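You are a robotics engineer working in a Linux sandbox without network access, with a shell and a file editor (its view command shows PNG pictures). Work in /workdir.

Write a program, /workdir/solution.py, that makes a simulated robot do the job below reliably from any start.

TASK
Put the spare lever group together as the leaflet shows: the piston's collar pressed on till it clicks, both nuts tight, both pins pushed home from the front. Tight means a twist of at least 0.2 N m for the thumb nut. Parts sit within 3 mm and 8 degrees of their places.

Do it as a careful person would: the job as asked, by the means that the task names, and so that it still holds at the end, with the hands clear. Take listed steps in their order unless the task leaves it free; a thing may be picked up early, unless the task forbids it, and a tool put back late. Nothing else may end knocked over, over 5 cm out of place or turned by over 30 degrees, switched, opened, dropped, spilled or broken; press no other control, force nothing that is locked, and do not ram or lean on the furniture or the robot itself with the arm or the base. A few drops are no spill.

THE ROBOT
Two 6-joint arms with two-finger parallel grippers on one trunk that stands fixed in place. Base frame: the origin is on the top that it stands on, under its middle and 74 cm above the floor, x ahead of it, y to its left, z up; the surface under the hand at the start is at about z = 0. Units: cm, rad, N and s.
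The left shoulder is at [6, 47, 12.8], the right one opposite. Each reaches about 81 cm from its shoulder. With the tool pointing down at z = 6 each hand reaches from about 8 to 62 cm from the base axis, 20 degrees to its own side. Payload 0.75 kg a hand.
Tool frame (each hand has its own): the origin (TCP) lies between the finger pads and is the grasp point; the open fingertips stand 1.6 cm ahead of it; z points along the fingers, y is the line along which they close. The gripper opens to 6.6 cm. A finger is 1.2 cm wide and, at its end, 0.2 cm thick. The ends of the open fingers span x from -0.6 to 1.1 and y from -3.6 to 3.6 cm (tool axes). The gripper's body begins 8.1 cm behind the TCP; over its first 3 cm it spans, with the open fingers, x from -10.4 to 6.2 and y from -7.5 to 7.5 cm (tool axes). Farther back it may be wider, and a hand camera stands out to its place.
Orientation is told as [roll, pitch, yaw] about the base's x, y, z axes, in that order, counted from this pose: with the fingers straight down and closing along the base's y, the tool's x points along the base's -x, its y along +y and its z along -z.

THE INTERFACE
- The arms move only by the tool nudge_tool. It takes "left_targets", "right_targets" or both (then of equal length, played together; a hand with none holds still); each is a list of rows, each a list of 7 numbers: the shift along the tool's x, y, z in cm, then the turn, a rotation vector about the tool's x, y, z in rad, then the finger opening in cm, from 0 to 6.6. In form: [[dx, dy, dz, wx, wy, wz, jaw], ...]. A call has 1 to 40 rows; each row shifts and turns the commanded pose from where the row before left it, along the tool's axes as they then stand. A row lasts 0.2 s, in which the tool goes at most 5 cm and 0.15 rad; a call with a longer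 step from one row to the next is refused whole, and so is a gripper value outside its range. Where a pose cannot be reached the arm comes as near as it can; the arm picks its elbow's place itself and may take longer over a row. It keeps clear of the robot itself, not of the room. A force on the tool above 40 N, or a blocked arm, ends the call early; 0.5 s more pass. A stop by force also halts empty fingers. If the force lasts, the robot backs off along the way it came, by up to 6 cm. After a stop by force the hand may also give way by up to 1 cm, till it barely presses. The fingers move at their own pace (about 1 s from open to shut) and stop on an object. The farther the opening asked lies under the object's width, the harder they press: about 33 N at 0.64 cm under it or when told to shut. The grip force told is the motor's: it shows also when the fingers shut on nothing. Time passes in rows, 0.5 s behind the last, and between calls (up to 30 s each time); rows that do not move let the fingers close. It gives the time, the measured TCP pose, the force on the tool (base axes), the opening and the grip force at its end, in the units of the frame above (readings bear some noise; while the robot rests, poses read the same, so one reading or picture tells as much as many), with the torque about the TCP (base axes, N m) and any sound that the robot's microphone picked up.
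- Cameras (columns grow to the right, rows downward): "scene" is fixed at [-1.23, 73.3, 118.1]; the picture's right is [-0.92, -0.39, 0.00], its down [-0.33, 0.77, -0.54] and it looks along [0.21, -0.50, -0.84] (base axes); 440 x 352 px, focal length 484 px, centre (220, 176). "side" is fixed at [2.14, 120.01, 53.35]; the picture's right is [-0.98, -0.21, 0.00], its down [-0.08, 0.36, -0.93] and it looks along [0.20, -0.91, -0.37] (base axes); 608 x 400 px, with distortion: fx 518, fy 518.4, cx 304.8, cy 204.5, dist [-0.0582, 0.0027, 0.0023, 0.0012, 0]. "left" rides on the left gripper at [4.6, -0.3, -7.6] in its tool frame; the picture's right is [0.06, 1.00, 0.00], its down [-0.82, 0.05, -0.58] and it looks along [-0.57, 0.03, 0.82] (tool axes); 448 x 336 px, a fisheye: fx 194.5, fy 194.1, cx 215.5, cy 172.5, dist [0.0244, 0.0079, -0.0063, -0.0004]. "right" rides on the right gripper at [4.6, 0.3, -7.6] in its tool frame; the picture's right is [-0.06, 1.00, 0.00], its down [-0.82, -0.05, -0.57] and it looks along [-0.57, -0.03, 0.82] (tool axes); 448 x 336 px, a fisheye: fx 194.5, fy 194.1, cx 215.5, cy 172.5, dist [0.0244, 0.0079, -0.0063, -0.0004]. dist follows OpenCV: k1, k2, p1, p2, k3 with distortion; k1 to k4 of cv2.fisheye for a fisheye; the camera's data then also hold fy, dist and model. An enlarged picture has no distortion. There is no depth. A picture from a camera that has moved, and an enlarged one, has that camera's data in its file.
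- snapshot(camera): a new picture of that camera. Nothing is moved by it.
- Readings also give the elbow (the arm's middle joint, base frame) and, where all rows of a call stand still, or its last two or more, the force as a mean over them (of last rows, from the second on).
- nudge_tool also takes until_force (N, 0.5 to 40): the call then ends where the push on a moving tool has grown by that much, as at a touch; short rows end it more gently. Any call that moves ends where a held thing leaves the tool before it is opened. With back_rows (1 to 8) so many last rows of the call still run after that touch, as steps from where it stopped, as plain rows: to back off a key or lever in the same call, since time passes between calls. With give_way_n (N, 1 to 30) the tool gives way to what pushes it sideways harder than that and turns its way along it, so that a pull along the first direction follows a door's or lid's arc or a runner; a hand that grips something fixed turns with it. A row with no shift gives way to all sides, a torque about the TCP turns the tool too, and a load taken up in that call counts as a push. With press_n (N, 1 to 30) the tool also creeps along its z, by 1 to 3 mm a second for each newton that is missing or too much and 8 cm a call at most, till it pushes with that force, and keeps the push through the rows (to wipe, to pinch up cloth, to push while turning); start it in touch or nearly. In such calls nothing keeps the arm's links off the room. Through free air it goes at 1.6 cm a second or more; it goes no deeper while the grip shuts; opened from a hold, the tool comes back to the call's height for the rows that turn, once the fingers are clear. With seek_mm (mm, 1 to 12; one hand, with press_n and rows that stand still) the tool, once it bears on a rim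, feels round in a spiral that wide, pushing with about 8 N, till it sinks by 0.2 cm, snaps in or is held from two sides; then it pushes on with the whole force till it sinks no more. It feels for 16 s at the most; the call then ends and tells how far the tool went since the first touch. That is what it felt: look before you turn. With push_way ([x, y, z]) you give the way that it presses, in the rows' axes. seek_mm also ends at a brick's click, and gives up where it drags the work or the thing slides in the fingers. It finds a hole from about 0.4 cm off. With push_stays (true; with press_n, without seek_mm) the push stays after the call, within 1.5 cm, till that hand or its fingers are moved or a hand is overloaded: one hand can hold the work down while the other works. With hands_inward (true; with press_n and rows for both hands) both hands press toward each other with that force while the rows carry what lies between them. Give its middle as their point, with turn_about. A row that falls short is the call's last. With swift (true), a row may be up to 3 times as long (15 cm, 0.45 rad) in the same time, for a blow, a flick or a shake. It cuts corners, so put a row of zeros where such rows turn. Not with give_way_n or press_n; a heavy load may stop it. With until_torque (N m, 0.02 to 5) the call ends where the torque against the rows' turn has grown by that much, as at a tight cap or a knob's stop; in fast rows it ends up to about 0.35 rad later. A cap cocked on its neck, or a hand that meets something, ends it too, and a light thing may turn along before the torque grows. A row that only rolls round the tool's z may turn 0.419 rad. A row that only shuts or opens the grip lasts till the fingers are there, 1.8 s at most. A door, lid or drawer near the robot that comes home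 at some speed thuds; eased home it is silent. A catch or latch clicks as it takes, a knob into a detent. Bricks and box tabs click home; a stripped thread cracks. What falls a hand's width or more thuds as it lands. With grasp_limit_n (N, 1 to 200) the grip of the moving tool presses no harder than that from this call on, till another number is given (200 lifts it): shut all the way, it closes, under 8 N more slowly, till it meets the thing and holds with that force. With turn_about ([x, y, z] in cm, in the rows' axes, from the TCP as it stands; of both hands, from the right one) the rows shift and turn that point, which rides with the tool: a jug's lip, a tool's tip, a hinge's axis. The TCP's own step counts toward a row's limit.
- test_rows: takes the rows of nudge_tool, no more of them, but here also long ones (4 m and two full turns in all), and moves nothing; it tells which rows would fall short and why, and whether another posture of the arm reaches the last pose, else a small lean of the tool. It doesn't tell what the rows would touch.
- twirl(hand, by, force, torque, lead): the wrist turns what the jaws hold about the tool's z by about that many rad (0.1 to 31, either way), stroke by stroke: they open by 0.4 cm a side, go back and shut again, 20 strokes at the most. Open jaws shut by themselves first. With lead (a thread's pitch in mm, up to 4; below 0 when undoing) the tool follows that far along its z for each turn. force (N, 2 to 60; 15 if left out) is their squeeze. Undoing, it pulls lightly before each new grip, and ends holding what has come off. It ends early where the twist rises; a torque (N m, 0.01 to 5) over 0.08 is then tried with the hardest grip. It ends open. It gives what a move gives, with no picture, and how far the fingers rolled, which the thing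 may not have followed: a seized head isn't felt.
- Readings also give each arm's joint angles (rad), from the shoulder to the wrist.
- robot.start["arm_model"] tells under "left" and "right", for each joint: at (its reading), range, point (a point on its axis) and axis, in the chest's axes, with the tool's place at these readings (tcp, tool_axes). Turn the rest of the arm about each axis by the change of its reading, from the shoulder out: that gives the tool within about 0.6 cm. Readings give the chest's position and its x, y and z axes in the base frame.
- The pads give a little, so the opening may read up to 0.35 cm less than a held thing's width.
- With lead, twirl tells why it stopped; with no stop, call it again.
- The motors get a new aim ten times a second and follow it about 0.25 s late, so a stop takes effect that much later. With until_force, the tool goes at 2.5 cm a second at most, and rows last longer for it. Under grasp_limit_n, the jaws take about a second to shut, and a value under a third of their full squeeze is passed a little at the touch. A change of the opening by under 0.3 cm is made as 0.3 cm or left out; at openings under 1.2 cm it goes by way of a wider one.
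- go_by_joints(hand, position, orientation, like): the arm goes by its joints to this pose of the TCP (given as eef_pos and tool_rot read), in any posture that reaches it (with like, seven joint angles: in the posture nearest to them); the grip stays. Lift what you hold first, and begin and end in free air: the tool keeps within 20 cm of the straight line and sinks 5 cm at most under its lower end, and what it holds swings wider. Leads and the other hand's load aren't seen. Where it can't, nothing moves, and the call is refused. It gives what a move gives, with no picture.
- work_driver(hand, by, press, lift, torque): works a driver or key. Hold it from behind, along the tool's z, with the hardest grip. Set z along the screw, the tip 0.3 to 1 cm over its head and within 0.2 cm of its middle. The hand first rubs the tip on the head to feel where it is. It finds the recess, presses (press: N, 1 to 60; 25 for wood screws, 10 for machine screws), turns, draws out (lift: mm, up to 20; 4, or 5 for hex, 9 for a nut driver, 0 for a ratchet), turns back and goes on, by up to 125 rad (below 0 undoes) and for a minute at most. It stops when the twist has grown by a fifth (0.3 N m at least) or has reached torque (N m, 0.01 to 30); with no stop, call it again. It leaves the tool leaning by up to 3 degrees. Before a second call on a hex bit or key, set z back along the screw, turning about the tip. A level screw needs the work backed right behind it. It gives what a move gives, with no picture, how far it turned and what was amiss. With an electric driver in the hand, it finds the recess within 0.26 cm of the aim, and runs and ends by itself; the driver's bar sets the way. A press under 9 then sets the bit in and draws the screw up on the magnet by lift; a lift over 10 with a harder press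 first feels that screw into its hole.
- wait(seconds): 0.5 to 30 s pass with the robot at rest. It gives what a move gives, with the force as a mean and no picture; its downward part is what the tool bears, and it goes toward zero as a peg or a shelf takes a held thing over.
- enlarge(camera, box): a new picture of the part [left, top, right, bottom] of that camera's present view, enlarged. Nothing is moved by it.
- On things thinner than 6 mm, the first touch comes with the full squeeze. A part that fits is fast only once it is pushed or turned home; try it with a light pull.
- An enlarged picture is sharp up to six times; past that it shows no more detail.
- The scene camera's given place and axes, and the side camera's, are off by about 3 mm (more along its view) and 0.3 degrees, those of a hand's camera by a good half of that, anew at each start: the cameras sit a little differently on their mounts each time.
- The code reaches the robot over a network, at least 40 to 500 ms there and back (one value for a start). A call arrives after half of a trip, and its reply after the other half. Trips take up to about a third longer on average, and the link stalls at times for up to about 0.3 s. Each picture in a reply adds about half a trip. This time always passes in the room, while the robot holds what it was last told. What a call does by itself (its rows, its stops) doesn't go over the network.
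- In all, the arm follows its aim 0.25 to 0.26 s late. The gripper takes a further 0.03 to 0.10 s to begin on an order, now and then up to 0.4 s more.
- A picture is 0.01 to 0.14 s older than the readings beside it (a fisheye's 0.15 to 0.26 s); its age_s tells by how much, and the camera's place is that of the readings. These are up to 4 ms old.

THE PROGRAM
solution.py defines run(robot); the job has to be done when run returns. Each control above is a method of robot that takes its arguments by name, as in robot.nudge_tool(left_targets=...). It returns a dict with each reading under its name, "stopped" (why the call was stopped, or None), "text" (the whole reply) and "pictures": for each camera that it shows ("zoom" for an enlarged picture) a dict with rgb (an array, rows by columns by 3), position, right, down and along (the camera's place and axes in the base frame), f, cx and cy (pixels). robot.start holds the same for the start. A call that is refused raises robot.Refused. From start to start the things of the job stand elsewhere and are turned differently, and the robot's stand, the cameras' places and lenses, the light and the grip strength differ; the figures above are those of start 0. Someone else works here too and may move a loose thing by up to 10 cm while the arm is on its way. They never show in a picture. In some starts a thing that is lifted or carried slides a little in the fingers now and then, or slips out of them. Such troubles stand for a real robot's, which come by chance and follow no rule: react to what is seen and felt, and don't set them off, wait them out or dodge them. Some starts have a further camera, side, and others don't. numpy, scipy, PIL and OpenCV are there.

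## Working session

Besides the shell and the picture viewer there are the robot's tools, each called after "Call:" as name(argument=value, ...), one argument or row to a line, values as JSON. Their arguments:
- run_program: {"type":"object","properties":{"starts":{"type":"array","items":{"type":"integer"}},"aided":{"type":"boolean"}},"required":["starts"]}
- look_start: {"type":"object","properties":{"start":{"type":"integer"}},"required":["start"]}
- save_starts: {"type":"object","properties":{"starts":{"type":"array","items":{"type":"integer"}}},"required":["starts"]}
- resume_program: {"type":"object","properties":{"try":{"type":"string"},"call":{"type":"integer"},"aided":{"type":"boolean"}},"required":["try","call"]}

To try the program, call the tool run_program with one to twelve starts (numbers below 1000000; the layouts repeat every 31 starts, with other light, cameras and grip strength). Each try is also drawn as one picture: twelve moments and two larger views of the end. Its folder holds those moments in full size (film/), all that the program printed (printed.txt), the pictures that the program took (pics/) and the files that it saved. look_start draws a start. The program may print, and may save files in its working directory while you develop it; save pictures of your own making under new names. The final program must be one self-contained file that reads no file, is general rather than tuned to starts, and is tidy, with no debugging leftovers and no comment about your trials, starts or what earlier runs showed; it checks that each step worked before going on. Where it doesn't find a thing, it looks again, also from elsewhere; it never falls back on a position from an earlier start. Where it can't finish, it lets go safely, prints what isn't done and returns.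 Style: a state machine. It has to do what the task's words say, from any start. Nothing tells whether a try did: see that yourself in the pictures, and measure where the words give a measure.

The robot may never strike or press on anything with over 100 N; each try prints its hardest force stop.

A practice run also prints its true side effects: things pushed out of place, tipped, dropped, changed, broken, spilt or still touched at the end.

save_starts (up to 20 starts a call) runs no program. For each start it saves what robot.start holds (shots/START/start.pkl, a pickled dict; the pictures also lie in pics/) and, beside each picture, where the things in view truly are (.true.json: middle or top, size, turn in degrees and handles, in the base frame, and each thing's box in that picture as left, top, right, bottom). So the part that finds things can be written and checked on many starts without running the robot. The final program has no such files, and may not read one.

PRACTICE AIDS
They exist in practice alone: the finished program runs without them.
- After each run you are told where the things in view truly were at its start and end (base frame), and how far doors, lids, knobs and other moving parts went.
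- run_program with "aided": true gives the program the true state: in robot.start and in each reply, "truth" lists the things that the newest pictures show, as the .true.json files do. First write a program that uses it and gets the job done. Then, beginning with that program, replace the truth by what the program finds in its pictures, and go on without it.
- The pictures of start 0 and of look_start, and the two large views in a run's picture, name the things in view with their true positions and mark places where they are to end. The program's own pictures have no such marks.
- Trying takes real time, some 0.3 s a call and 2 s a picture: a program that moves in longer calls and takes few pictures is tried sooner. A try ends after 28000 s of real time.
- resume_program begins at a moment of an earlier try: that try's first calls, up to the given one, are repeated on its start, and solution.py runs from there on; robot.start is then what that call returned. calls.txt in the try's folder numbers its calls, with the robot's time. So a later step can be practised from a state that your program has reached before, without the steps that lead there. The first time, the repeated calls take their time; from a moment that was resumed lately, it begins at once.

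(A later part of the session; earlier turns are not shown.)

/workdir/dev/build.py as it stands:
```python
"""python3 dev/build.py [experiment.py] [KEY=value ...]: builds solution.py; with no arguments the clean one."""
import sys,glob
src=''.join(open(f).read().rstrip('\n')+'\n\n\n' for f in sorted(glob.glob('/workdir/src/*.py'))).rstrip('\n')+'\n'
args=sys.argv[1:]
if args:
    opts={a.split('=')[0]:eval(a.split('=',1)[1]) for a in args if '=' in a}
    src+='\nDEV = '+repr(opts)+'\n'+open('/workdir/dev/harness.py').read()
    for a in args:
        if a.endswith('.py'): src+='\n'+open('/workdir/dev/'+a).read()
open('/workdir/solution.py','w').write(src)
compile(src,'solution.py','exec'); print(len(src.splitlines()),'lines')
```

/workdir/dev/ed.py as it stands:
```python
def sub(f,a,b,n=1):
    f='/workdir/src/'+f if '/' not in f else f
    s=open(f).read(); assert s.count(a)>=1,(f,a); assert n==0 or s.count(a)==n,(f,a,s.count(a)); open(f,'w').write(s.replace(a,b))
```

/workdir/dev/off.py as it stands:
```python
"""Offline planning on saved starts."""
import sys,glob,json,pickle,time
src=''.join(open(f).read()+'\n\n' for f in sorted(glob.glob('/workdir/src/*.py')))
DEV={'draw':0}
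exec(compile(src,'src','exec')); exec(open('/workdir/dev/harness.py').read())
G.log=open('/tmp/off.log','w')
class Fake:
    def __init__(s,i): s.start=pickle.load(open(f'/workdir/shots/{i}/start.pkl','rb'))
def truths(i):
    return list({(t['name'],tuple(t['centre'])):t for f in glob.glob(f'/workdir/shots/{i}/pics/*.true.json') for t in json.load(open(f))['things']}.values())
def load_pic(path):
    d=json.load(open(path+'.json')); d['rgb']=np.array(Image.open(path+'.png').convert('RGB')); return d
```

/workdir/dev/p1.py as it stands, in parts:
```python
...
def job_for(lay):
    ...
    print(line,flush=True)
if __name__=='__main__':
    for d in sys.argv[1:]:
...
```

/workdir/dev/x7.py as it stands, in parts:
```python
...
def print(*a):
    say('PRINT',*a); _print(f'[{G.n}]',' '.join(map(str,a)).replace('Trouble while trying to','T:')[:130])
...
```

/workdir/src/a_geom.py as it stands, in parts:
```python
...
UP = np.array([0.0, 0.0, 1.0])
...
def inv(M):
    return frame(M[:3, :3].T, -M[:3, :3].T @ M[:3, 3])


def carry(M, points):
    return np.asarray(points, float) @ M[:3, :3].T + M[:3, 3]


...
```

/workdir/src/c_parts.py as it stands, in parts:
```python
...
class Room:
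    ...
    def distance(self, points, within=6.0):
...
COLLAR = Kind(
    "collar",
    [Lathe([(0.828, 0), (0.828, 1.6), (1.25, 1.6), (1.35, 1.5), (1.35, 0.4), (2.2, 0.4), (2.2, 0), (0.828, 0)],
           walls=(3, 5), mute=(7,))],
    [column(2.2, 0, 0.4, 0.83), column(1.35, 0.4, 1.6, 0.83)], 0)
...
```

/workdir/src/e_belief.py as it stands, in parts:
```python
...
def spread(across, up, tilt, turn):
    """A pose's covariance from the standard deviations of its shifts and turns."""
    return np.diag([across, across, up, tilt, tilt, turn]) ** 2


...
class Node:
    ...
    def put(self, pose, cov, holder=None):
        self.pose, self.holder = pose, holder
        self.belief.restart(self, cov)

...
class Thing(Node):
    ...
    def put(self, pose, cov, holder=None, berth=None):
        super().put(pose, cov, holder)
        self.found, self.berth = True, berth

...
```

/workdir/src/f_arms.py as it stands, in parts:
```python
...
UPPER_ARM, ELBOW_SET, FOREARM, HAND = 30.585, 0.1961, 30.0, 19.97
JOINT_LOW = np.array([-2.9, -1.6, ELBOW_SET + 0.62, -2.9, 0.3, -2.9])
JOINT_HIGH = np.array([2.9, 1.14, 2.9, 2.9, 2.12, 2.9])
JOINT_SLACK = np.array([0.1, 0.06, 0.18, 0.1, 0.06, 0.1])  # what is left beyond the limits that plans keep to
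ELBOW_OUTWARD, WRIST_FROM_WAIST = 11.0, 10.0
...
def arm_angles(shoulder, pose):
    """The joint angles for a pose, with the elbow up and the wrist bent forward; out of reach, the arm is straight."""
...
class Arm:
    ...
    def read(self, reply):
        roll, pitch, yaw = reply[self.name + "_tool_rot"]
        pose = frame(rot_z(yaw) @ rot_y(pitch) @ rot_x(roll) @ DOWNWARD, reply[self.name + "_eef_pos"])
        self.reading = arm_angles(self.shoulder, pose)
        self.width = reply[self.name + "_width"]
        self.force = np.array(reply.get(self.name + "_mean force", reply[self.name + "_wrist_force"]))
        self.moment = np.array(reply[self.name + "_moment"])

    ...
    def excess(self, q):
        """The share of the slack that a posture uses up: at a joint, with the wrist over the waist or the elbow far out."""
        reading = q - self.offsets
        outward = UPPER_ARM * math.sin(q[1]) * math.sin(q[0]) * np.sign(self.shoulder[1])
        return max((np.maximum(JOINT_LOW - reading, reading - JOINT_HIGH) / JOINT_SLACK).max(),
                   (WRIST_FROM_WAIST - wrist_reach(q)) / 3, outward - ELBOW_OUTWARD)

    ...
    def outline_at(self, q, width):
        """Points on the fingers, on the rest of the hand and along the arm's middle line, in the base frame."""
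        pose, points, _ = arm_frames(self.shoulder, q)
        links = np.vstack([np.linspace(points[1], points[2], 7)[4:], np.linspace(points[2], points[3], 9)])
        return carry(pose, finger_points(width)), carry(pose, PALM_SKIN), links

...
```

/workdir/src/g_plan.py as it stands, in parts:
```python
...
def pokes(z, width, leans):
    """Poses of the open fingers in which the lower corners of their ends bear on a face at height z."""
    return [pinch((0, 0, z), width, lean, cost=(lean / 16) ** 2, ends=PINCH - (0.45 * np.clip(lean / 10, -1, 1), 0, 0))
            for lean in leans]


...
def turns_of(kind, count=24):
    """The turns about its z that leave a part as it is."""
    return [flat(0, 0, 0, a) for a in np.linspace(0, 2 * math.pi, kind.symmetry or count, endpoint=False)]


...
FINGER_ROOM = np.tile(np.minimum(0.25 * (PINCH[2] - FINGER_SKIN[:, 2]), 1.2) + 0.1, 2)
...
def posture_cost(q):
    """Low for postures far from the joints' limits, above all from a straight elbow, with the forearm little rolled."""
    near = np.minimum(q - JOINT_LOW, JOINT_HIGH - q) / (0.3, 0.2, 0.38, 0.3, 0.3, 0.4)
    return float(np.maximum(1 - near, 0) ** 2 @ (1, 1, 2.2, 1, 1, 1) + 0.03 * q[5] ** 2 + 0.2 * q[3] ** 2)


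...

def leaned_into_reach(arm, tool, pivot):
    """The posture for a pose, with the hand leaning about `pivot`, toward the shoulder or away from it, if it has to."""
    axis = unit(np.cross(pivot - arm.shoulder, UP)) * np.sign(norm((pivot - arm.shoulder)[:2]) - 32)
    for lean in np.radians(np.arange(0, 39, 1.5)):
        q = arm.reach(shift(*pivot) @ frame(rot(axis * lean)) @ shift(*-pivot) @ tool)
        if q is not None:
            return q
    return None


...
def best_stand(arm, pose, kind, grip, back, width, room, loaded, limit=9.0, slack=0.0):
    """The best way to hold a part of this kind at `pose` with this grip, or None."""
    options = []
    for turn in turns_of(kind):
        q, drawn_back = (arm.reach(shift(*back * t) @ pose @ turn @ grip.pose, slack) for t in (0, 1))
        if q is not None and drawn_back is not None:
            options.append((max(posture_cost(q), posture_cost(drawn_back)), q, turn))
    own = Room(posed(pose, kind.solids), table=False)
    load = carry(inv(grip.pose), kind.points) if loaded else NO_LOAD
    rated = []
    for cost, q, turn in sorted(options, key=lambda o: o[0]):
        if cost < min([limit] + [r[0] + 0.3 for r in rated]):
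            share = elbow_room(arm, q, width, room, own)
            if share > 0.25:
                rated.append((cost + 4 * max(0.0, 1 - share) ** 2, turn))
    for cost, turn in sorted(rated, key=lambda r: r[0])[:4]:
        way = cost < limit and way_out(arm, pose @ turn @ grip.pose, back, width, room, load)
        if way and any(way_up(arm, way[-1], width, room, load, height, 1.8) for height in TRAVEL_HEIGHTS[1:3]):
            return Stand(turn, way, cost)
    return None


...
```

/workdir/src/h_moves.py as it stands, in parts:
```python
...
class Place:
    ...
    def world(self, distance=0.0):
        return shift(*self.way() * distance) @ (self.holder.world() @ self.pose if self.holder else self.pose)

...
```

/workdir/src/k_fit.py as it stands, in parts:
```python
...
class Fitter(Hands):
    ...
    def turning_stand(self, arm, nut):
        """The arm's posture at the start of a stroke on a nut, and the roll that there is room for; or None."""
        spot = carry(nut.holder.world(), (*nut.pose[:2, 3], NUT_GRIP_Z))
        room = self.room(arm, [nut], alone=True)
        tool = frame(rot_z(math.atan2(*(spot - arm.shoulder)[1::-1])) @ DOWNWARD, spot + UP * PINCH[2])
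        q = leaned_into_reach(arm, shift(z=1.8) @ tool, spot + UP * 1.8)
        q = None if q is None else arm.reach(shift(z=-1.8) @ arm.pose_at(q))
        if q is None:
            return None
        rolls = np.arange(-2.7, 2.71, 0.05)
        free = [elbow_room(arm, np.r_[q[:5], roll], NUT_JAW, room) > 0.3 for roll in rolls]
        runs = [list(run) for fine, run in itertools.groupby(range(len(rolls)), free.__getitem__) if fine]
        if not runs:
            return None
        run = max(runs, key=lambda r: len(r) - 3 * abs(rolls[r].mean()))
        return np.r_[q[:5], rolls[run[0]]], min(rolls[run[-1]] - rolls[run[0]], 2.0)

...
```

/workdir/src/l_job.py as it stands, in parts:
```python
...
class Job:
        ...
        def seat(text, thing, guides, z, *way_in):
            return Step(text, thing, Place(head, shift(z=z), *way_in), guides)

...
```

```bash
cd /workdir && cat > /tmp/a.py <<'E'
exec(open('/workdir/dev/p1.py').read().split("if __name__")[0])
for lay in (13,25):
    job=job_for(lay); c=job.cell
    for s in job.steps[:6]: s.thing.put(s.place.pose,spread(.1,.1,.01,.01),s.place.holder,s.place)
    collar=job.steps[5].thing; seat=collar.berth
    for arm in c.arms:
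      room=c.room(arm,[collar],alone=True)
      for lean,g in zip(range(-30,31,5),pokes(1.6,1.8,range(-30,31,5))):
        for k,turn in enumerate(turns_of(COLLAR)):
            q=[arm_angles(arm.shoulder,seat.world(h)@turn@g.pose) for h in (0,2.8)]
            e=[arm.excess(x) for x in q]
            if max(e)<1:
                f,p,l=arm.outline_at(q[0],1.9); d=room.distance(f,2.)/FINGER_ROOM
                print(lay,arm.name,lean,k,np.round(e,2),np.round(q[0],2),'fing',d.min().round(2),carry(inv(seat.holder.world()),f[d.argmin()]).round(1),'palm',room.distance(p,3.).min().round(2))
E
python3 /tmp/a.py
```

```text
13 left -30 2 [-0.71 -0.31] [-0.72  0.75  0.94 -0.51  1.28  1.3 ] fing -0.45 [-4.6 -0.1 12.2] palm 0.13
13 left -30 3 [-1.71 -1.37] [-0.75  0.65  1.12 -0.47  1.07  1.07] fing -0.48 [-4.9  0.1 11.7] palm 0.51
13 left -30 4 [-2.38 -2.07] [-0.79  0.58  1.24 -0.37  0.91  0.78] fing -0.23 [-4.4 -0.3 13.1] palm 0.8
13 left -30 5 [-2.78 -2.48] [-0.83  0.54  1.32 -0.21  0.79  0.41] fing -0.18 [-2.4 -0.8  9.4] palm 1.54
13 left -30 6 [-2.9  -2.61] [-0.89  0.53  1.34  0.01  0.75 -0.02] fing -0.18 [-2.1 -1.4  9.4] palm 2.19
13 left -30 7 [-2.75 -2.46] [-0.94  0.55  1.31  0.23  0.8  -0.45] fing -0.18 [ 2.4 -0.8  9.4] palm 2.15
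13 left -30 8 [-2.34 -2.03] [-0.98  0.59  1.24  0.38  0.92 -0.81] fing -0.18 [-1.1 -2.3  9.4] palm 2.05
13 left -30 9 [-1.64 -1.3 ] [-1.02  0.66  1.11  0.47  1.09 -1.1 ] fing -0.18 [-0.5 -2.5  9.4] palm 1.98
13 left -30 10 [-0.61 -0.2 ] [-1.04  0.76  0.93  0.51  1.29 -1.32] fing -0.18 [ 0.2 -2.6  9.4] palm 1.95
13 left -25 2 [-0.27  0.2 ] [-0.75  0.78  0.87 -0.41  1.34  1.23] fing -0.54 [-4.8 -0.1 13.1] palm 0.15
13 left -25 3 [-1.17 -0.79] [-0.77  0.69  1.03 -0.36  1.16  0.99] fing -0.42 [-4.8 -0.  13.4] palm 0.48
13 left -25 4 [-1.78 -1.43] [-0.8   0.63  1.14 -0.28  1.02  0.7 ] fing -0.18 [-4.4 -0.2 15. ] palm 0.76
13 left -25 5 [-2.13 -1.8 ] [-0.84  0.59  1.2  -0.15  0.93  0.36] fing -0.11 [-2.4 -0.7  9.5] palm 1.33
13 left -25 6 [-2.24 -1.91] [-0.89  0.58  1.22  0.01  0.9  -0.02] fing -0.11 [-2.1 -1.3  9.5] palm 1.87
13 left -25 7 [-2.11 -1.78] [-0.93  0.6   1.2   0.16  0.94 -0.39] fing -0.11 [-1.7 -1.8  9.5] palm 1.85
13 left -25 8 [-1.74 -1.39] [-0.97  0.63  1.13  0.29  1.03 -0.72] fing -0.11 [-1.2 -2.2  9.5] palm 1.78
13 left -25 9 [-1.11 -0.72] [-1.    0.7   1.02  0.37  1.17 -1.01] fing -0.11 [-0.6 -2.4  9.5] palm 1.71
13 left -25 10 [-0.18  0.3 ] [-1.01  0.79  0.85  0.41  1.35 -1.25] fing -0.11 [ 0.1 -2.5  9.5] palm 1.69
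13 left -20 2 [0.24 0.82] [-0.78  0.82  0.77 -0.32  1.41  1.17] fing -0.27 [-4.4  0.1 13.4] palm 0.18
13 left -20 3 [-0.56 -0.1 ] [-0.8   0.74  0.92 -0.28  1.26  0.91] fing -0.36 [-4.8  0.3 12.8] palm 0.52
13 left -20 4 [-1.09 -0.68] [-0.82  0.69  1.01 -0.2   1.15  0.63] fing -0.23 [-4.4 -0.2 13.1] palm 0.7
13 left -20 5 [-1.4  -1.01] [-0.85  0.66  1.07 -0.11  1.08  0.32] fing 0.06 [ 1.8 -1.7  9.6] palm 1.2
13 left -20 6 [-1.49 -1.11] [-0.88  0.65  1.08  0.    1.06 -0.01] fing 0.06 [ 2.1 -1.1  9.6] palm 1.62
13 left -20 7 [-1.38 -0.99] [-0.92  0.66  1.06  0.12  1.09 -0.34] fing 0.06 [-1.8 -1.7  9.6] palm 1.61
13 left -20 8 [-1.05 -0.64] [-0.95  0.69  1.01  0.21  1.16 -0.65] fing 0.06 [2.4 0.1 9.6] palm 1.57
13 left -20 9 [-0.5  -0.04] [-0.97  0.75  0.91  0.28  1.27 -0.94] fing 0.06 [2.3 0.7 9.6] palm 1.53
13 left -20 10 [0.32 0.91] [-0.99  0.83  0.76  0.32  1.42 -1.19] fing 0.06 [2.1 1.3 9.6] palm 1.5
13 left -15 3 [0.18 0.76] [-0.82  0.8   0.78 -0.2   1.38  0.86] fing -0.2 [-4.9  0.4 13.7] palm 0.61
13 left -15 4 [-0.27  0.23] [-0.84  0.76  0.87 -0.14  1.3   0.58] fing -0.17 [-4.3 -0.  15. ] palm 0.77
13 left -15 5 [-0.53 -0.06] [-0.86  0.73  0.91 -0.07  1.24  0.29] fing 0.13 [-4.  -0.3 14.3] palm 1.13
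13 left -15 6 [-0.62 -0.15] [-0.88  0.73  0.93  0.    1.23 -0.01] fing 0.24 [ 2.1 -1.   9.7] palm 1.45
13 left -15 7 [-0.52 -0.04] [-0.91  0.74  0.91  0.08  1.25 -0.31] fing 0.16 [-4.   0.6 15. ] palm 1.44
13 left -15 8 [-0.25  0.26] [-0.93  0.76  0.86  0.15  1.3  -0.6 ] fing 0.08 [-4.1 -0.5 15. ] palm 1.42
13 left -15 9 [0.23 0.81] [-0.94  0.81  0.78  0.2   1.39 -0.88] fing 0.24 [-0.8 -2.2  9.7] palm 1.36
13 left 10 16 [0.3  0.91] [-0.85  0.81  0.76 -0.09  1.42 -2.59] fing -0.23 [-4.3 -0.2 13.3] palm 0.89
13 left 10 17 [0.07 0.63] [-0.87  0.79  0.8  -0.05  1.38 -2.87] fing 0.12 [-4.  -0.3 15.2] palm 1.01
13 left 10 19 [0.08 0.65] [-0.9   0.79  0.8   0.05  1.38  2.85] fing 0.13 [-4.   0.3 14.7] palm 1.01
13 left 10 20 [0.32 0.94] [-0.92  0.81  0.76  0.09  1.42  2.57] fing 0.22 [2.4 0.1 9.7] palm 0.97
13 left 15 15 [-0.14  0.38] [-0.81  0.78  0.84 -0.2   1.35 -2.27] fing -0.37 [-4.7  0.3 12.2] palm 0.61
13 left 15 16 [-0.63 -0.17] [-0.83  0.73  0.93 -0.15  1.26 -2.55] fing -0.16 [-4.3 -0.3 12.4] palm 0.75
13 left 15 17 [-0.53 -0.46] [-0.86  0.7   0.98 -0.08  1.21 -2.85] fing 0.05 [ 1.7 -1.8  9.6] palm 0.92
13 left 15 19 [-0.77 -0.46] [-0.91  0.7   0.98  0.08  1.21  2.82] fing 0.05 [ 2.4 -0.7  9.6] palm 0.92
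13 left 15 20 [-0.6  -0.13] [-0.94  0.73  0.92  0.15  1.27  2.53] fing 0.05 [ 2.5 -0.1  9.6] palm 0.92
13 left 15 21 [-0.09  0.43] [-0.95  0.78  0.83  0.2   1.36  2.25] fing 0.05 [2.4 0.6 9.6] palm 0.92
13 left 20 14 [0.02 0.54] [-0.77  0.8   0.81 -0.32  1.39 -1.96] fing -0.47 [-4.6 -0.1 12.5] palm 0.25
13 left 20 15 [-0.82 -0.4 ] [-0.79  0.72  0.96 -0.28  1.24 -2.21] fing -0.49 [-4.7  0.1 11.6] palm 0.52
13 left 20 16 [-1.38 -1.  ] [-0.82  0.66  1.07 -0.21  1.13 -2.5 ] fing -0.23 [-4.4 -0.3 13.1] palm 0.74
13 left 20 17 [-0.83 -0.73] [-0.85  0.63  1.12 -0.11  1.05 -2.82] fing -0.15 [ 1.7 -2.   9.5] palm 0.92
13 left 20 19 [-1.1  -0.99] [-0.92  0.63  1.12  0.12  1.06  2.79] fing -0.15 [ 2.4 -0.9  9.5] palm 0.92
13 left 20 20 [-1.35 -0.96] [-0.95  0.67  1.06  0.22  1.13  2.47] fing -0.15 [ 2.6 -0.2  9.5] palm 0.91
13 left 20 21 [-0.77 -0.34] [-0.98  0.73  0.95  0.28  1.25  2.19] fing -0.15 [2.6 0.5 9.5] palm 0.9
13 left 20 22 [0.1  0.64] [-1.    0.81  0.8   0.33  1.4   1.94] fing -0.15 [2.4 1.1 9.5] palm 0.9
13 left 25 14 [-0.46 -0.02] [-0.74  0.77  0.9  -0.41  1.32 -1.89] fing -0.57 [-4.8  0.  13.1] palm 0.12
13 left 25 15 [-1.4  -1.04] [-0.76  0.67  1.07 -0.37  1.14 -2.14] fing -0.54 [-4.8 -0.1 11.8] palm 0.48
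13 left 25 16 [-2.03 -1.7 ] [-0.8   0.61  1.18 -0.29  1.   -2.43] fing -0.17 [-4.7 -0.6 13.7] palm 0.72
13 left 25 17 [-1.25 -1.1 ] [-0.84  0.57  1.25 -0.16  0.91 -2.77] fing -0.11 [ 1.6 -2.1  9.4] palm 1.24
13 left 25 19 [-1.55 -1.39] [-0.93  0.57  1.24  0.17  0.91  2.74] fing -0.11 [ 2.5 -1.   9.4] palm 1.24
13 left 25 20 [-1.99 -1.66] [-0.97  0.61  1.17  0.3   1.01  2.4 ] fing -0.11 [-1.  -2.5  9.4] palm 1.14
13 left 25 21 [-1.34 -0.97] [-1.01  0.68  1.06  0.38  1.16  2.11] fing -0.24 [ 0.  -4.5 11. ] palm 1.05
13 left 25 22 [-0.37  0.08] [-1.03  0.78  0.88  0.42  1.34  1.87] fing -0.11 [ 0.3 -2.7  9.4] palm 1.01
13 left 30 14 [-0.87 -0.5 ] [-0.71  0.74  0.97 -0.51  1.26 -1.82] fing -0.54 [-4.8 -0.1 11.3] palm 0.06
13 left 30 15 [-1.9  -1.59] [-0.74  0.64  1.16 -0.47  1.06 -2.05] fing -0.59 [-4.8 -0.1 11.2] palm 0.52
13 left 30 16 [-2.61 -2.31] [-0.78  0.57  1.29 -0.38  0.89 -2.34] fing -0.22 [-4.4 -0.4 13.1] palm 0.82
13 left 30 17 [-1.84 -1.62] [-0.83  0.53  1.36 -0.22  0.77 -2.72] fing -0.2 [ 1.7 -1.9  9.4] palm 1.39
13 left 30 19 [-2.18 -1.94] [-0.94  0.53  1.36  0.24  0.77  2.68] fing -0.2 [ 2.4 -0.8  9.4] palm 1.39
13 left 30 20 [-2.56 -2.27] [-0.99  0.57  1.28  0.39  0.9   2.31] fing -0.2 [ 2.5 -0.1  9.4] palm 1.35
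13 left 30 21 [-1.83 -1.51] [-1.03  0.65  1.15  0.48  1.07  2.02] fing -0.2 [2.5 0.5 9.4] palm 1.35
13 left 30 22 [-0.77 -0.39] [-1.06  0.75  0.96  0.51  1.28  1.8 ] fing -0.2 [ 0.1 -2.5  9.4] palm 1.37
13 right -30 9 [0.26 0.78] [ 1.06  0.85  0.77 -0.49  1.33  1.22] fing -0.18 [-0.5 -2.5  9.4] palm 1.98
13 right -30 10 [-0.92 -0.54] [ 1.04  0.73  0.98 -0.44  1.11  1.  ] fing -0.18 [ 0.2 -2.6  9.4] palm 1.95
13 right -30 11 [-1.66 -1.32] [ 1.    0.66  1.11 -0.34  0.94  0.7 ] fing -0.18 [ 0.8 -2.4  9.4] palm 1.84
13 right -30 12 [-2.06 -1.74] [ 0.95  0.62  1.19 -0.17  0.84  0.34] fing -0.18 [ 1.4 -2.1  9.4] palm 1.85
13 right -30 13 [-2.16 -1.84] [ 0.9   0.61  1.2   0.04  0.81 -0.08] fing -0.18 [ 1.9 -1.7  9.4] palm 1.84
13 right -30 14 [-1.95 -1.63] [ 0.85  0.63  1.17  0.24  0.87 -0.48] fing -0.18 [ 2.3 -1.1  9.4] palm 1.95
13 right -30 15 [-1.43 -1.08] [ 0.81  0.68  1.07  0.38  1.   -0.82] fing -0.18 [ 2.5 -0.5  9.4] palm 1.98
13 right -30 16 [-0.55 -0.14] [ 0.78  0.77  0.92  0.46  1.18 -1.09] fing -0.18 [2.6 0.2 9.4] palm 2.05
13 right -25 10 [-0.26  0.22] [ 1.01  0.78  0.86 -0.34  1.22  0.91] fing -0.11 [ 0.1 -2.5  9.5] palm 1.69
13 right -25 11 [-0.95 -0.55] [ 0.98  0.71  0.99 -0.25  1.08  0.63] fing -0.11 [ 0.7 -2.4  9.5] palm 1.72
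13 right -25 12 [-1.32 -0.94] [ 0.95  0.68  1.05 -0.12  0.99  0.29] fing -0.11 [ 1.3 -2.1  9.5] palm 1.74
13 right -25 13 [-1.41 -1.04] [ 0.9   0.67  1.07  0.03  0.97 -0.07] fing -0.11 [ 1.8 -1.7  9.5] palm 1.72
13 right -25 14 [-1.22 -0.83] [ 0.86  0.69  1.04  0.18  1.01 -0.42] fing -0.11 [ 2.2 -1.2  9.5] palm 1.69
13 right -25 15 [-0.73 -0.31] [ 0.83  0.74  0.95  0.29  1.12 -0.74] fing -0.11 [ 2.4 -0.6  9.5] palm 1.71
13 right -25 16 [0.1  0.62] [ 0.8   0.82  0.8   0.37  1.28 -1.01] fing -0.11 [2.5 0.1 9.5] palm 1.78
13 right -20 11 [-0.09  0.43] [ 0.97  0.79  0.83 -0.18  1.22  0.57] fing 0.06 [1.7 1.8 9.6] palm 1.53
13 right -20 12 [-0.44  0.03] [ 0.94  0.75  0.89 -0.09  1.16  0.26] fing 0.06 [1.1 2.1 9.6] palm 1.54
13 right -20 13 [-0.52 -0.06] [ 0.91  0.74  0.91  0.02  1.14 -0.06] fing 0.06 [0.5 2.4 9.6] palm 1.53
13 right -20 14 [-0.34  0.14] [ 0.88  0.76  0.88  0.13  1.18 -0.38] fing 0.06 [ 2.1 -1.3  9.6] palm 1.5
13 right -20 15 [0.11 0.66] [ 0.85  0.81  0.8   0.21  1.26 -0.67] fing 0.06 [ 2.3 -0.7  9.6] palm 1.53
13 right 15 0 [0.19 0.77] [ 0.93  0.81  0.78 -0.06  1.3  -2.9 ] fing 0.05 [1.3 2.1 9.6] palm 0.74
13 right 15 2 [0.29 0.88] [0.88 0.82 0.76 0.09 1.31 2.79] fing 0.05 [0.1 2.5 9.6] palm 0.92
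13 right 20 0 [-0.26 -0.18] [ 0.94  0.72  0.96 -0.09  1.12 -2.87] fing -0.15 [1.5 2.1 9.5] palm 0.06
13 right 20 2 [-0.72 -0.29] [0.87 0.73 0.95 0.13 1.14 2.76] fing -0.15 [0.2 2.6 9.5] palm 0.9
13 right 20 3 [-0.26  0.23] [0.84 0.77 0.86 0.22 1.23 2.45] fing -0.15 [-0.5  2.6  9.5] palm 0.9
13 right 20 22 [0.21 0.76] [ 1.    0.82  0.78 -0.26  1.31 -2.28] fing -0.15 [2.4 1.1 9.5] palm 0.9
13 right 20 23 [-0.46 -0.  ] [ 0.97  0.75  0.9  -0.19  1.19 -2.56] fing -0.15 [2.  1.7 9.5] palm 0.06
13 right 25 0 [-0.6  -0.48] [ 0.95  0.65  1.11 -0.13  0.96 -2.84] fing -0.11 [1.6 2.1 9.4] palm -0.81
13 right 25 2 [-1.53 -1.17] [0.86 0.66 1.09 0.18 0.98 2.71] fing -0.11 [0.3 2.7 9.4] palm 1.01
13 right 25 3 [-1.03 -0.65] [0.82 0.71 1.   0.3  1.09 2.39] fing -0.24 [ 0.   4.5 11. ] palm 1.05
13 right 25 4 [-0.18  0.29] [0.79 0.79 0.85 0.37 1.26 2.11] fing -0.11 [-1.   2.5  9.4] palm 1.14
13 right 25 22 [-0.54 -0.11] [ 1.02  0.76  0.91 -0.35  1.19 -2.21] fing -0.11 [2.5 1.  9.4] palm 1.01
13 right 25 23 [-1.25 -0.88] [ 0.99  0.69  1.04 -0.26  1.05 -2.5 ] fing -0.11 [2.1 1.6 9.4] palm -0.2
13 right 30 0 [-1.07 -0.89] [ 0.96  0.6   1.24 -0.18  0.81 -2.79] fing -0.2 [ 1.4 -2.1  9.4] palm -0.44
13 right 30 2 [-2.22 -1.91] [0.85 0.61 1.22 0.25 0.84 2.65] fing -0.2 [ 2.3 -1.1  9.4] palm 1.37
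13 right 30 3 [-1.68 -1.35] [0.8  0.66 1.12 0.39 0.98 2.3 ] fing -0.2 [ 2.5 -0.5  9.4] palm 1.35
13 right 30 4 [-0.78 -0.4 ] [0.77 0.75 0.96 0.47 1.16 2.03] fing -0.2 [2.5 0.1 9.4] palm 1.35
13 right 30 21 [0.04 0.51] [ 1.07  0.83  0.81 -0.49  1.31 -1.9 ] fing -0.2 [-0.5 -2.5  9.4] palm 1.35
13 right 30 22 [-1.16 -0.81] [ 1.05  0.71  1.03 -0.45  1.09 -2.12] fing -0.2 [ 0.1 -2.5  9.4] palm 1.37
13 right 30 23 [-1.92 -1.6 ] [ 1.01  0.64  1.16 -0.35  0.92 -2.42] fing -0.2 [1.9 1.7 9.4] palm -0.43
25 left -30 12 [-0.23  0.22] [-0.77  0.8   0.86 -0.4   1.13  0.89] fing -0.18 [ 1.4 -2.1  9.4] palm 1.85
25 left -30 13 [-1.   -0.63] [-0.81  0.72  1.   -0.29  0.97  0.59] fing -0.18 [ 1.9 -1.7  9.4] palm 1.84
25 left -30 14 [-1.38 -1.02] [-0.85  0.69  1.06 -0.12  0.88  0.23] fing -0.18 [ 2.3 -1.1  9.4] palm 1.95
25 left -30 15 [-1.4  -1.05] [-0.9   0.68  1.07  0.09  0.87 -0.17] fing -0.18 [-0.5  2.5  9.4] palm 1.98
25 left -30 16 [-1.08 -0.71] [-0.95  0.72  1.01  0.27  0.95 -0.55] fing -0.18 [2.6 0.2 9.4] palm 2.05
25 left -30 17 [-0.37  0.07] [-0.99  0.79  0.88  0.39  1.1  -0.86] fing -0.18 [2.4 0.8 9.4] palm 2.15
25 left -25 13 [-0.14  0.35] [-0.82  0.79  0.84 -0.21  1.12  0.53] fing -0.11 [ 1.8 -1.7  9.5] palm 1.72
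25 left -25 14 [-0.51 -0.06] [-0.86  0.76  0.91 -0.08  1.05  0.2 ] fing -0.11 [ 2.2 -1.2  9.5] palm 1.69
25 left -25 15 [-0.53 -0.09] [-0.9   0.76  0.91  0.06  1.04 -0.15] fing -0.11 [ 2.4 -0.6  9.5] palm 1.71
25 left -25 16 [-0.22  0.26] [-0.94  0.79  0.85  0.2   1.11 -0.48] fing -0.11 [2.5 0.1 9.5] palm 1.78
25 left 20 2 [0.59 0.66] [-0.86  0.81  0.8  -0.06  1.19 -2.96] fing -0.15 [0.2 2.6 9.5] palm 0.9
25 left 25 0 [0.26 0.8 ] [-0.78  0.84  0.77 -0.32  1.23 -2.31] fing -0.11 [1.6 2.1 9.4] palm -0.81
25 left 25 1 [-0.52 -0.08] [-0.81  0.76  0.91 -0.22  1.09 -2.6 ] fing -0.11 [ 2.1 -1.6  9.4] palm -0.2
25 left 25 2 [0.37 0.45] [-0.86  0.73  0.98 -0.09  1.01 -2.94] fing -0.11 [0.3 2.7 9.4] palm 1.01
25 left 25 3 [0.88 0.94] [-0.9   0.72  0.98  0.07  1.01  2.99] fing -0.24 [ 0.   4.5 11. ] palm 1.05
25 left 25 4 [-0.59 -0.17] [-0.94  0.76  0.92  0.2   1.07  2.65] fing -0.11 [-1.   2.5  9.4] palm 1.14
25 left 25 5 [0.12 0.63] [-0.98  0.82  0.79  0.31  1.2   2.35] fing -0.11 [2.5 1.  9.4] palm 1.24
25 left 30 0 [-0.53 -0.12] [-0.76  0.78  0.91 -0.41  1.1  -2.23] fing -0.2 [ 1.4 -2.1  9.4] palm -0.44
25 left 30 1 [-1.31 -0.96] [-0.8   0.7   1.05 -0.3   0.94 -2.53] fing -0.2 [ 1.9 -1.7  9.4] palm -0.43
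25 left 30 2 [0.05 0.17] [-0.85  0.66  1.12 -0.12  0.85 -2.91] fing -0.2 [ 2.3 -1.1  9.4] palm 1.37
25 left 30 3 [0.64 0.73] [-0.9   0.66  1.12  0.09  0.84  2.96] fing -0.2 [ 2.5 -0.5  9.4] palm 1.35
25 left 30 4 [-1.38 -1.04] [-0.95  0.69  1.07  0.27  0.92  2.58] fing -0.2 [2.5 0.1 9.4] palm 1.35
25 left 30 5 [-0.67 -0.27] [-1.    0.76  0.94  0.4   1.08  2.26] fing -0.2 [2.4 0.8 9.4] palm 1.39
25 right -30 0 [-1.16 -0.79] [ 0.72  0.71  1.02  0.44  1.09 -1.01] fing -0.18 [-1.4  2.1  9.4] palm -0.27
25 right -30 1 [-0.05  0.42] [ 0.69  0.82  0.83  0.49  1.31 -1.24] fing -0.34 [-4.9  0.3 12.7] palm -0.11
25 right -30 18 [-0.84 -0.45] [ 0.98  0.74  0.97 -0.47  1.16  1.09] fing -0.18 [2.1 1.4 9.4] palm 2.19
25 right -30 19 [-1.67 -1.33] [ 0.95  0.66  1.12 -0.38  0.98  0.82] fing -0.18 [1.7 1.9 9.4] palm 1.54
25 right -30 20 [-2.16 -1.85] [ 0.91  0.61  1.21 -0.24  0.85  0.48] fing -0.23 [-4.4  0.3 13.1] palm 0.8
25 right -30 21 [-2.36 -2.05] [ 0.86  0.59  1.24 -0.04  0.79  0.07] fing -0.48 [-4.9 -0.1 11.7] palm 0.51
25 right -30 22 [-2.26 -1.95] [ 0.8   0.6   1.22  0.18  0.82 -0.35] fing -0.45 [-4.6  0.1 12.2] palm 0.13
25 right -30 23 [-1.87 -1.54] [ 0.76  0.64  1.15  0.34  0.93 -0.72] fing -0.34 [-4.9 -0.3 12.7] palm -0.11
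25 right -25 0 [-0.53 -0.09] [ 0.74  0.75  0.91  0.35  1.2  -0.93] fing -0.11 [-1.3  2.1  9.5] palm -0.4
25 right -25 18 [-0.24  0.24] [ 0.96  0.78  0.86 -0.37  1.25  1.01] fing -0.11 [2.1 1.3 9.5] palm 1.87
25 right -25 19 [-1.01 -0.61] [ 0.93  0.71  1.   -0.29  1.1   0.74] fing -0.11 [1.7 1.8 9.5] palm 1.33
25 right -25 20 [-1.46 -1.09] [ 0.89  0.66  1.08 -0.18  0.99  0.42] fing -0.18 [-4.4  0.2 15. ] palm 0.76
25 right -25 21 [-1.64 -1.28] [ 0.85  0.64  1.11 -0.03  0.95  0.06] fing -0.42 [-4.8  0.  13.4] palm 0.48
25 right -25 22 [-1.55 -1.19] [ 0.81  0.65  1.1   0.13  0.97 -0.3 ] fing -0.54 [-4.8  0.1 13.1] palm 0.15
25 right -25 23 [-1.19 -0.81] [ 0.77  0.69  1.03  0.26  1.06 -0.64] fing -0.18 [-4.5 -0.5 13.1] palm -0.25
25 right -20 0 [0.22 0.79] [ 0.77  0.82  0.78  0.26  1.31 -0.86] fing 0.06 [-1.1  2.1  9.6] palm -0.28
25 right -20 19 [-0.22  0.28] [ 0.91  0.77  0.86 -0.22  1.23  0.67] fing 0.06 [1.8 1.7 9.6] palm 1.2
25 right -20 20 [-0.63 -0.18] [ 0.88  0.73  0.93 -0.13  1.15  0.37] fing -0.23 [-4.4  0.2 13.1] palm 0.7
25 right -20 21 [-0.79 -0.36] [ 0.85  0.72  0.96 -0.02  1.12  0.05] fing -0.36 [-4.8 -0.3 12.8] palm 0.52
25 right -20 22 [-0.71 -0.27] [ 0.82  0.73  0.94  0.09  1.13 -0.27] fing -0.27 [-4.4 -0.1 13.4] palm 0.18
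25 right -20 23 [-0.39  0.09] [ 0.79  0.76  0.89  0.19  1.2  -0.58] fing 0.06 [-1.7 -1.8  9.6] palm -0.19
25 right -15 21 [0.26 0.85] [ 0.85  0.81  0.77 -0.01  1.3   0.05] fing -0.2 [-4.9 -0.4 13.7] palm 0.61
25 right -15 22 [0.33 0.94] [ 0.83  0.82  0.76  0.06  1.31 -0.24] fing 0.11 [-3.9 -0.4 13.7] palm 0.32
25 right 15 7 [0.34 0.95] [ 0.9   0.82  0.75 -0.15  1.35 -2.5 ] fing 0.05 [-2.4  0.7  9.6] palm 0.92
25 right 15 8 [-0.06  0.48] [ 0.88  0.78  0.83 -0.09  1.28 -2.79] fing -0.16 [-4.3  0.3 12.4] palm 0.75
25 right 15 10 [-0.09  0.39] [0.82 0.78 0.84 0.06 1.27 2.89] fing -0.39 [-4.8  0.1 13.5] palm 0.36
25 right 15 11 [0.18 0.75] [0.8  0.81 0.78 0.13 1.32 2.6 ] fing -0.15 [-4.4 -0.5 13.5] palm 0.35
25 right 20 6 [0.18 0.73] [ 0.94  0.82  0.78 -0.28  1.33 -2.18] fing -0.15 [-2.1  1.5  9.5] palm 0.93
25 right 20 7 [-0.56 -0.11] [ 0.92  0.75  0.92 -0.22  1.2  -2.45] fing -0.15 [-2.4  0.9  9.5] palm 0.92
25 right 20 8 [-0.99 -0.58] [ 0.89  0.7   0.99 -0.13  1.12 -2.76] fing -0.23 [-4.4  0.3 13.1] palm 0.74
25 right 20 10 [-0.35 -0.26] [0.82 0.69 1.01 0.09 1.1  2.87] fing -0.47 [-4.6  0.1 12.5] palm 0.25
25 right 20 11 [-0.73 -0.3 ] [0.78 0.73 0.95 0.19 1.17 2.55] fing -0.34 [-4.9 -0.3 13.1] palm 0.08
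25 right 20 12 [-0.11  0.4 ] [0.76 0.79 0.84 0.27 1.29 2.27] fing -0.15 [-1.5 -2.1  9.5] palm -0.08
25 right 25 6 [-0.5  -0.06] [ 0.97  0.76  0.91 -0.37  1.23 -2.11] fing -0.11 [-2.1  1.6  9.4] palm 1.28
25 right 25 7 [-1.29 -0.92] [ 0.94  0.69  1.05 -0.3   1.07 -2.38] fing -0.11 [-2.5  1.   9.4] palm 1.24
25 right 25 8 [-1.76 -1.42] [ 0.9   0.64  1.13 -0.18  0.97 -2.71] fing -0.17 [-4.7  0.6 13.7] palm 0.72
25 right 25 10 [-0.69 -0.57] [0.81 0.63 1.15 0.13 0.94 2.83] fing -0.57 [-4.8 -0.  13.1] palm 0.12
25 right 25 11 [-1.48 -1.12] [0.77 0.67 1.08 0.26 1.03 2.49] fing -0.36 [-4.7 -0.3 12.1] palm -0.1
25 right 25 12 [-0.8 -0.4] [0.73 0.73 0.96 0.35 1.17 2.19] fing -0.11 [-1.6 -2.1  9.4] palm -0.18
25 right 25 13 [0.27 0.81] [0.71 0.84 0.77 0.4  1.36 1.95] fing -0.36 [-4.7  0.3 12.1] palm -0.1
25 right 30 5 [0.26 0.77] [ 1.02  0.85  0.77 -0.51  1.37 -1.82] fing -0.2 [2.4 0.8 9.4] palm 1.39
25 right 30 6 [-1.06 -0.7 ] [ 0.99  0.72  1.01 -0.47  1.14 -2.02] fing -0.2 [-2.1  1.4  9.4] palm 1.45
25 right 30 7 [-1.91 -1.6 ] [ 0.96  0.64  1.16 -0.39  0.96 -2.3 ] fing -0.2 [-2.4  0.8  9.4] palm 1.39
25 right 30 8 [-2.43 -2.13] [ 0.91  0.59  1.25 -0.25  0.82 -2.65] fing -0.22 [-4.4  0.4 13.1] palm 0.82
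25 right 30 10 [-1.19 -1.  ] [0.8  0.58 1.27 0.18 0.79 2.78] fing -0.54 [-4.8  0.1 11.3] palm 0.06
25 right 30 11 [-2.12 -1.81] [0.75 0.62 1.2  0.35 0.91 2.4 ] fing -0.35 [-5.1 -0.2 11.7] palm -0.18
25 right 30 12 [-1.39 -1.04] [0.71 0.69 1.07 0.45 1.08 2.11] fing -0.2 [-1.4 -2.1  9.4] palm -0.18
25 right 30 13 [-0.25  0.18] [0.68 0.8  0.86 0.5  1.29 1.88] fing -0.35 [-5.1  0.2 11.7] palm -0.18
```

```bash
cd /workdir && python3 - <<'E'
exec(open('dev/ed.py').read())
sub('f_arms.py','ELBOW_SET + 0.62, -2.9','ELBOW_SET + 0.44, -2.9')
sub('f_arms.py','JOINT_SLACK = np.array([0.1, 0.06, 0.18,','JOINT_SLACK = np.array([0.1, 0.06, 0.16,')
sub('g_plan.py','/ (0.3, 0.2, 0.38, 0.3, 0.3, 0.4)','/ (0.3, 0.2, 0.56, 0.3, 0.3, 0.4)')
sub('g_plan.py','@ (1, 1, 2.2, 1, 1, 1)','@ (1, 1, 4.5, 1, 1, 1)')
sub('g_plan.py','''def leaned_into_reach(arm, tool, pivot):
    """The posture for a pose, with the hand leaning about `pivot`, toward the shoulder or away from it, if it has to."""''','''def leaned_into_reach(arm, tool, pivot, bend=0.62):
    """The posture for a pose, with the hand leaning about `pivot` if it has to, to reach it or to keep the elbow's `bend`."""''')
sub('g_plan.py','''        if q is not None:
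            return q
    return None
''','''        if q is not None and q[2] > ELBOW_SET + bend:
            return q
    return None
''')
sub('k_fit.py','spot + UP * 1.8)\n','spot + UP * 1.8, 0.0)\n')
E
python3 dev/p1.py 13 24 25 3 15 9 23 27
```

```text
13 li:l1.4 pi:l1.9 se:l1.5 sp:l1.4 se:l1.5 co:l1.4 [NONE] co:r0.0R co:l1.5 [r28] th:r1.4 turn:l22/0.3,r15/2.0 th:r2.0 turn:l0/1.8,r19/1.7 [r30] le:r1.4 pi:r1.8 pi:r1.0
24 li:r1.5 pi:l1.3 se:l1.1 sp:l0.9 se:r0.8 co:l0.8 [r13] co:r1.9 [l16] th:r1.1 turn:l7/1.6,r8/1.6 th:r0.8 turn:l0/1.8,r0/1.8 [l20] le:r0.7 pi:r0.5 pi:r0.9
25 li:l2.2 pi:l4.3 se:l2.3 sp:l2.6 se:l2.3 co:l2.1 [NONE] co:r3.6 [r33] th:r1.0 turn:l15/2.0,r7/2.0 th:r4.4 turn:l28/0.3,r24/0.1 [r40] le:r3.2 pi:r2.7 pi:NONE(6s)
3 li:l2.4 pi:l0.3R pi:r1.0 se:l2.5 sp:l2.5 se:r0.3 co:r2.4 [r3] co:r1.2 [r8] th:r0.6 turn:l36/0.0,r0/1.8 th:r1.7 turn:l16/2.0,r2/1.7 [r20] le:r0.4 pi:r2.5 pi:r3.3
15 li:l1.0 pi:l1.0 se:l0.6 sp:l0.7 se:r2.3 co:l3.6 [l6] co:r2.7 [l8] th:r1.6 turn:l3/1.7,r15/1.5 th:r0.6 turn:l0/1.8,r2/1.8 [l20] le:r1.8 pi:r0.4 pi:r0.6
9 li:r0.5 pi:l1.4 se:r0.3 sp:r1.5 se:l1.4 co:l0.8 [r2] co:r1.3 [r8] th:r0.5 turn:l9/1.6,r0/1.8 th:r0.5 turn:l0/1.8,r0/1.8 [r10] le:r0.3 pi:r0.6 pi:r1.2
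23 li:r1.0 pi:l0.8 se:l0.6 sp:l2.4 se:l0.6 co:l0.3 [l6] co:r2.5 [l8] th:r2.1 turn:l2/1.7,r16/1.4 th:r1.0 turn:l0/1.8,r3/1.8 [l20] le:r1.4 pi:r0.4 pi:r0.8
27 li:l0.3 pi:l1.3 se:l1.1 sp:l0.5 se:l0.5 co:l0.5 [r10] co:r1.3 [r9] th:r0.0 turn:l9/1.4,r0/1.8 th:r1.2 turn:l0/1.8,r6/1.6 [r20] le:r1.0 pi:r2.4R pi:l1.4 pi:r2.7R pi:l1.3
```

```bash
cd /workdir && python3 - <<'E'
exec(open('dev/ed.py').read())
sub('g_plan.py','''/ (0.3, 0.2, 0.56, 0.3, 0.3, 0.4)
    return float(np.maximum(1 - near, 0) ** 2 @ (1, 1, 4.5, 1, 1, 1) + 0.03 * q[5] ** 2 + 0.2 * q[3] ** 2)''','''/ (0.3, 0.2, 0.3, 0.3, 0.3, 0.4)
    straight = max(0.0, 1.0 + ELBOW_SET - q[2])
    return float((np.maximum(1 - near, 0) ** 2).sum() + 14 * straight ** 2 + 0.03 * q[5] ** 2 + 0.2 * q[3] ** 2)''')
sub('g_plan.py','''            if share > 0.25:
                rated.append((cost + 4 * max(0.0, 1 - share) ** 2, turn))''','''            if share > 0.15:
                rated.append((cost + 4 * max(0.0, 1 - share) ** 2 + 20 * max(0.0, 0.27 - share), turn))''')
E
python3 dev/p1.py 13 24 3 15 27 && python3 dev/build.py x7.py tries=4
```

```text
13 li:l1.4 pi:l1.9 se:l1.5 sp:l1.4 se:l1.5 co:l1.4 [l22] co:r0.0R co:l1.5 [r28] th:r1.3 turn:l22/0.3,r15/2.0 th:r1.8 turn:l0/1.8,r19/1.7 [r30] le:r1.4 pi:r1.7 pi:r0.6
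24 li:r1.5 pi:l1.3 se:l1.1 sp:l0.9 se:r0.8 co:l0.8 [r13] co:r1.8 [l16] th:r1.1 turn:l7/1.6,r8/1.6 th:r0.4 turn:l0/1.8,r0/1.8 [l20] le:r0.7 pi:r0.4 pi:r0.5
3 li:l2.4 pi:l0.3R pi:r1.0 se:l2.5 sp:l2.5 se:r0.3 co:r2.4 [r3] co:r1.2 [r8] th:r0.0 turn:l36/0.0,r0/1.8 th:r0.9 turn:l16/2.0,r2/1.7 [r20] le:r0.4 pi:r2.4 pi:r2.6
15 li:l1.0 pi:l1.0 se:l0.6 sp:l0.7 se:r2.3 co:l3.7 [l6] co:r2.7 [l8] th:r1.6 turn:l3/1.7,r15/1.5 th:r0.4 turn:l0/1.8,r2/1.8 [l20] le:r1.8 pi:r0.4 pi:r0.5
27 li:l0.3 pi:l1.3 se:l0.6 sp:l0.5 se:l0.5 co:l0.5 [r10] co:r1.3 [r9] th:r0.0 turn:l9/1.4,r0/1.8 th:r0.7 turn:l0/1.8,r6/1.6 [r20] le:r1.0 pi:r2.4R pi:l1.4 pi:r2.4R pi:l1.3
2691 lines
```

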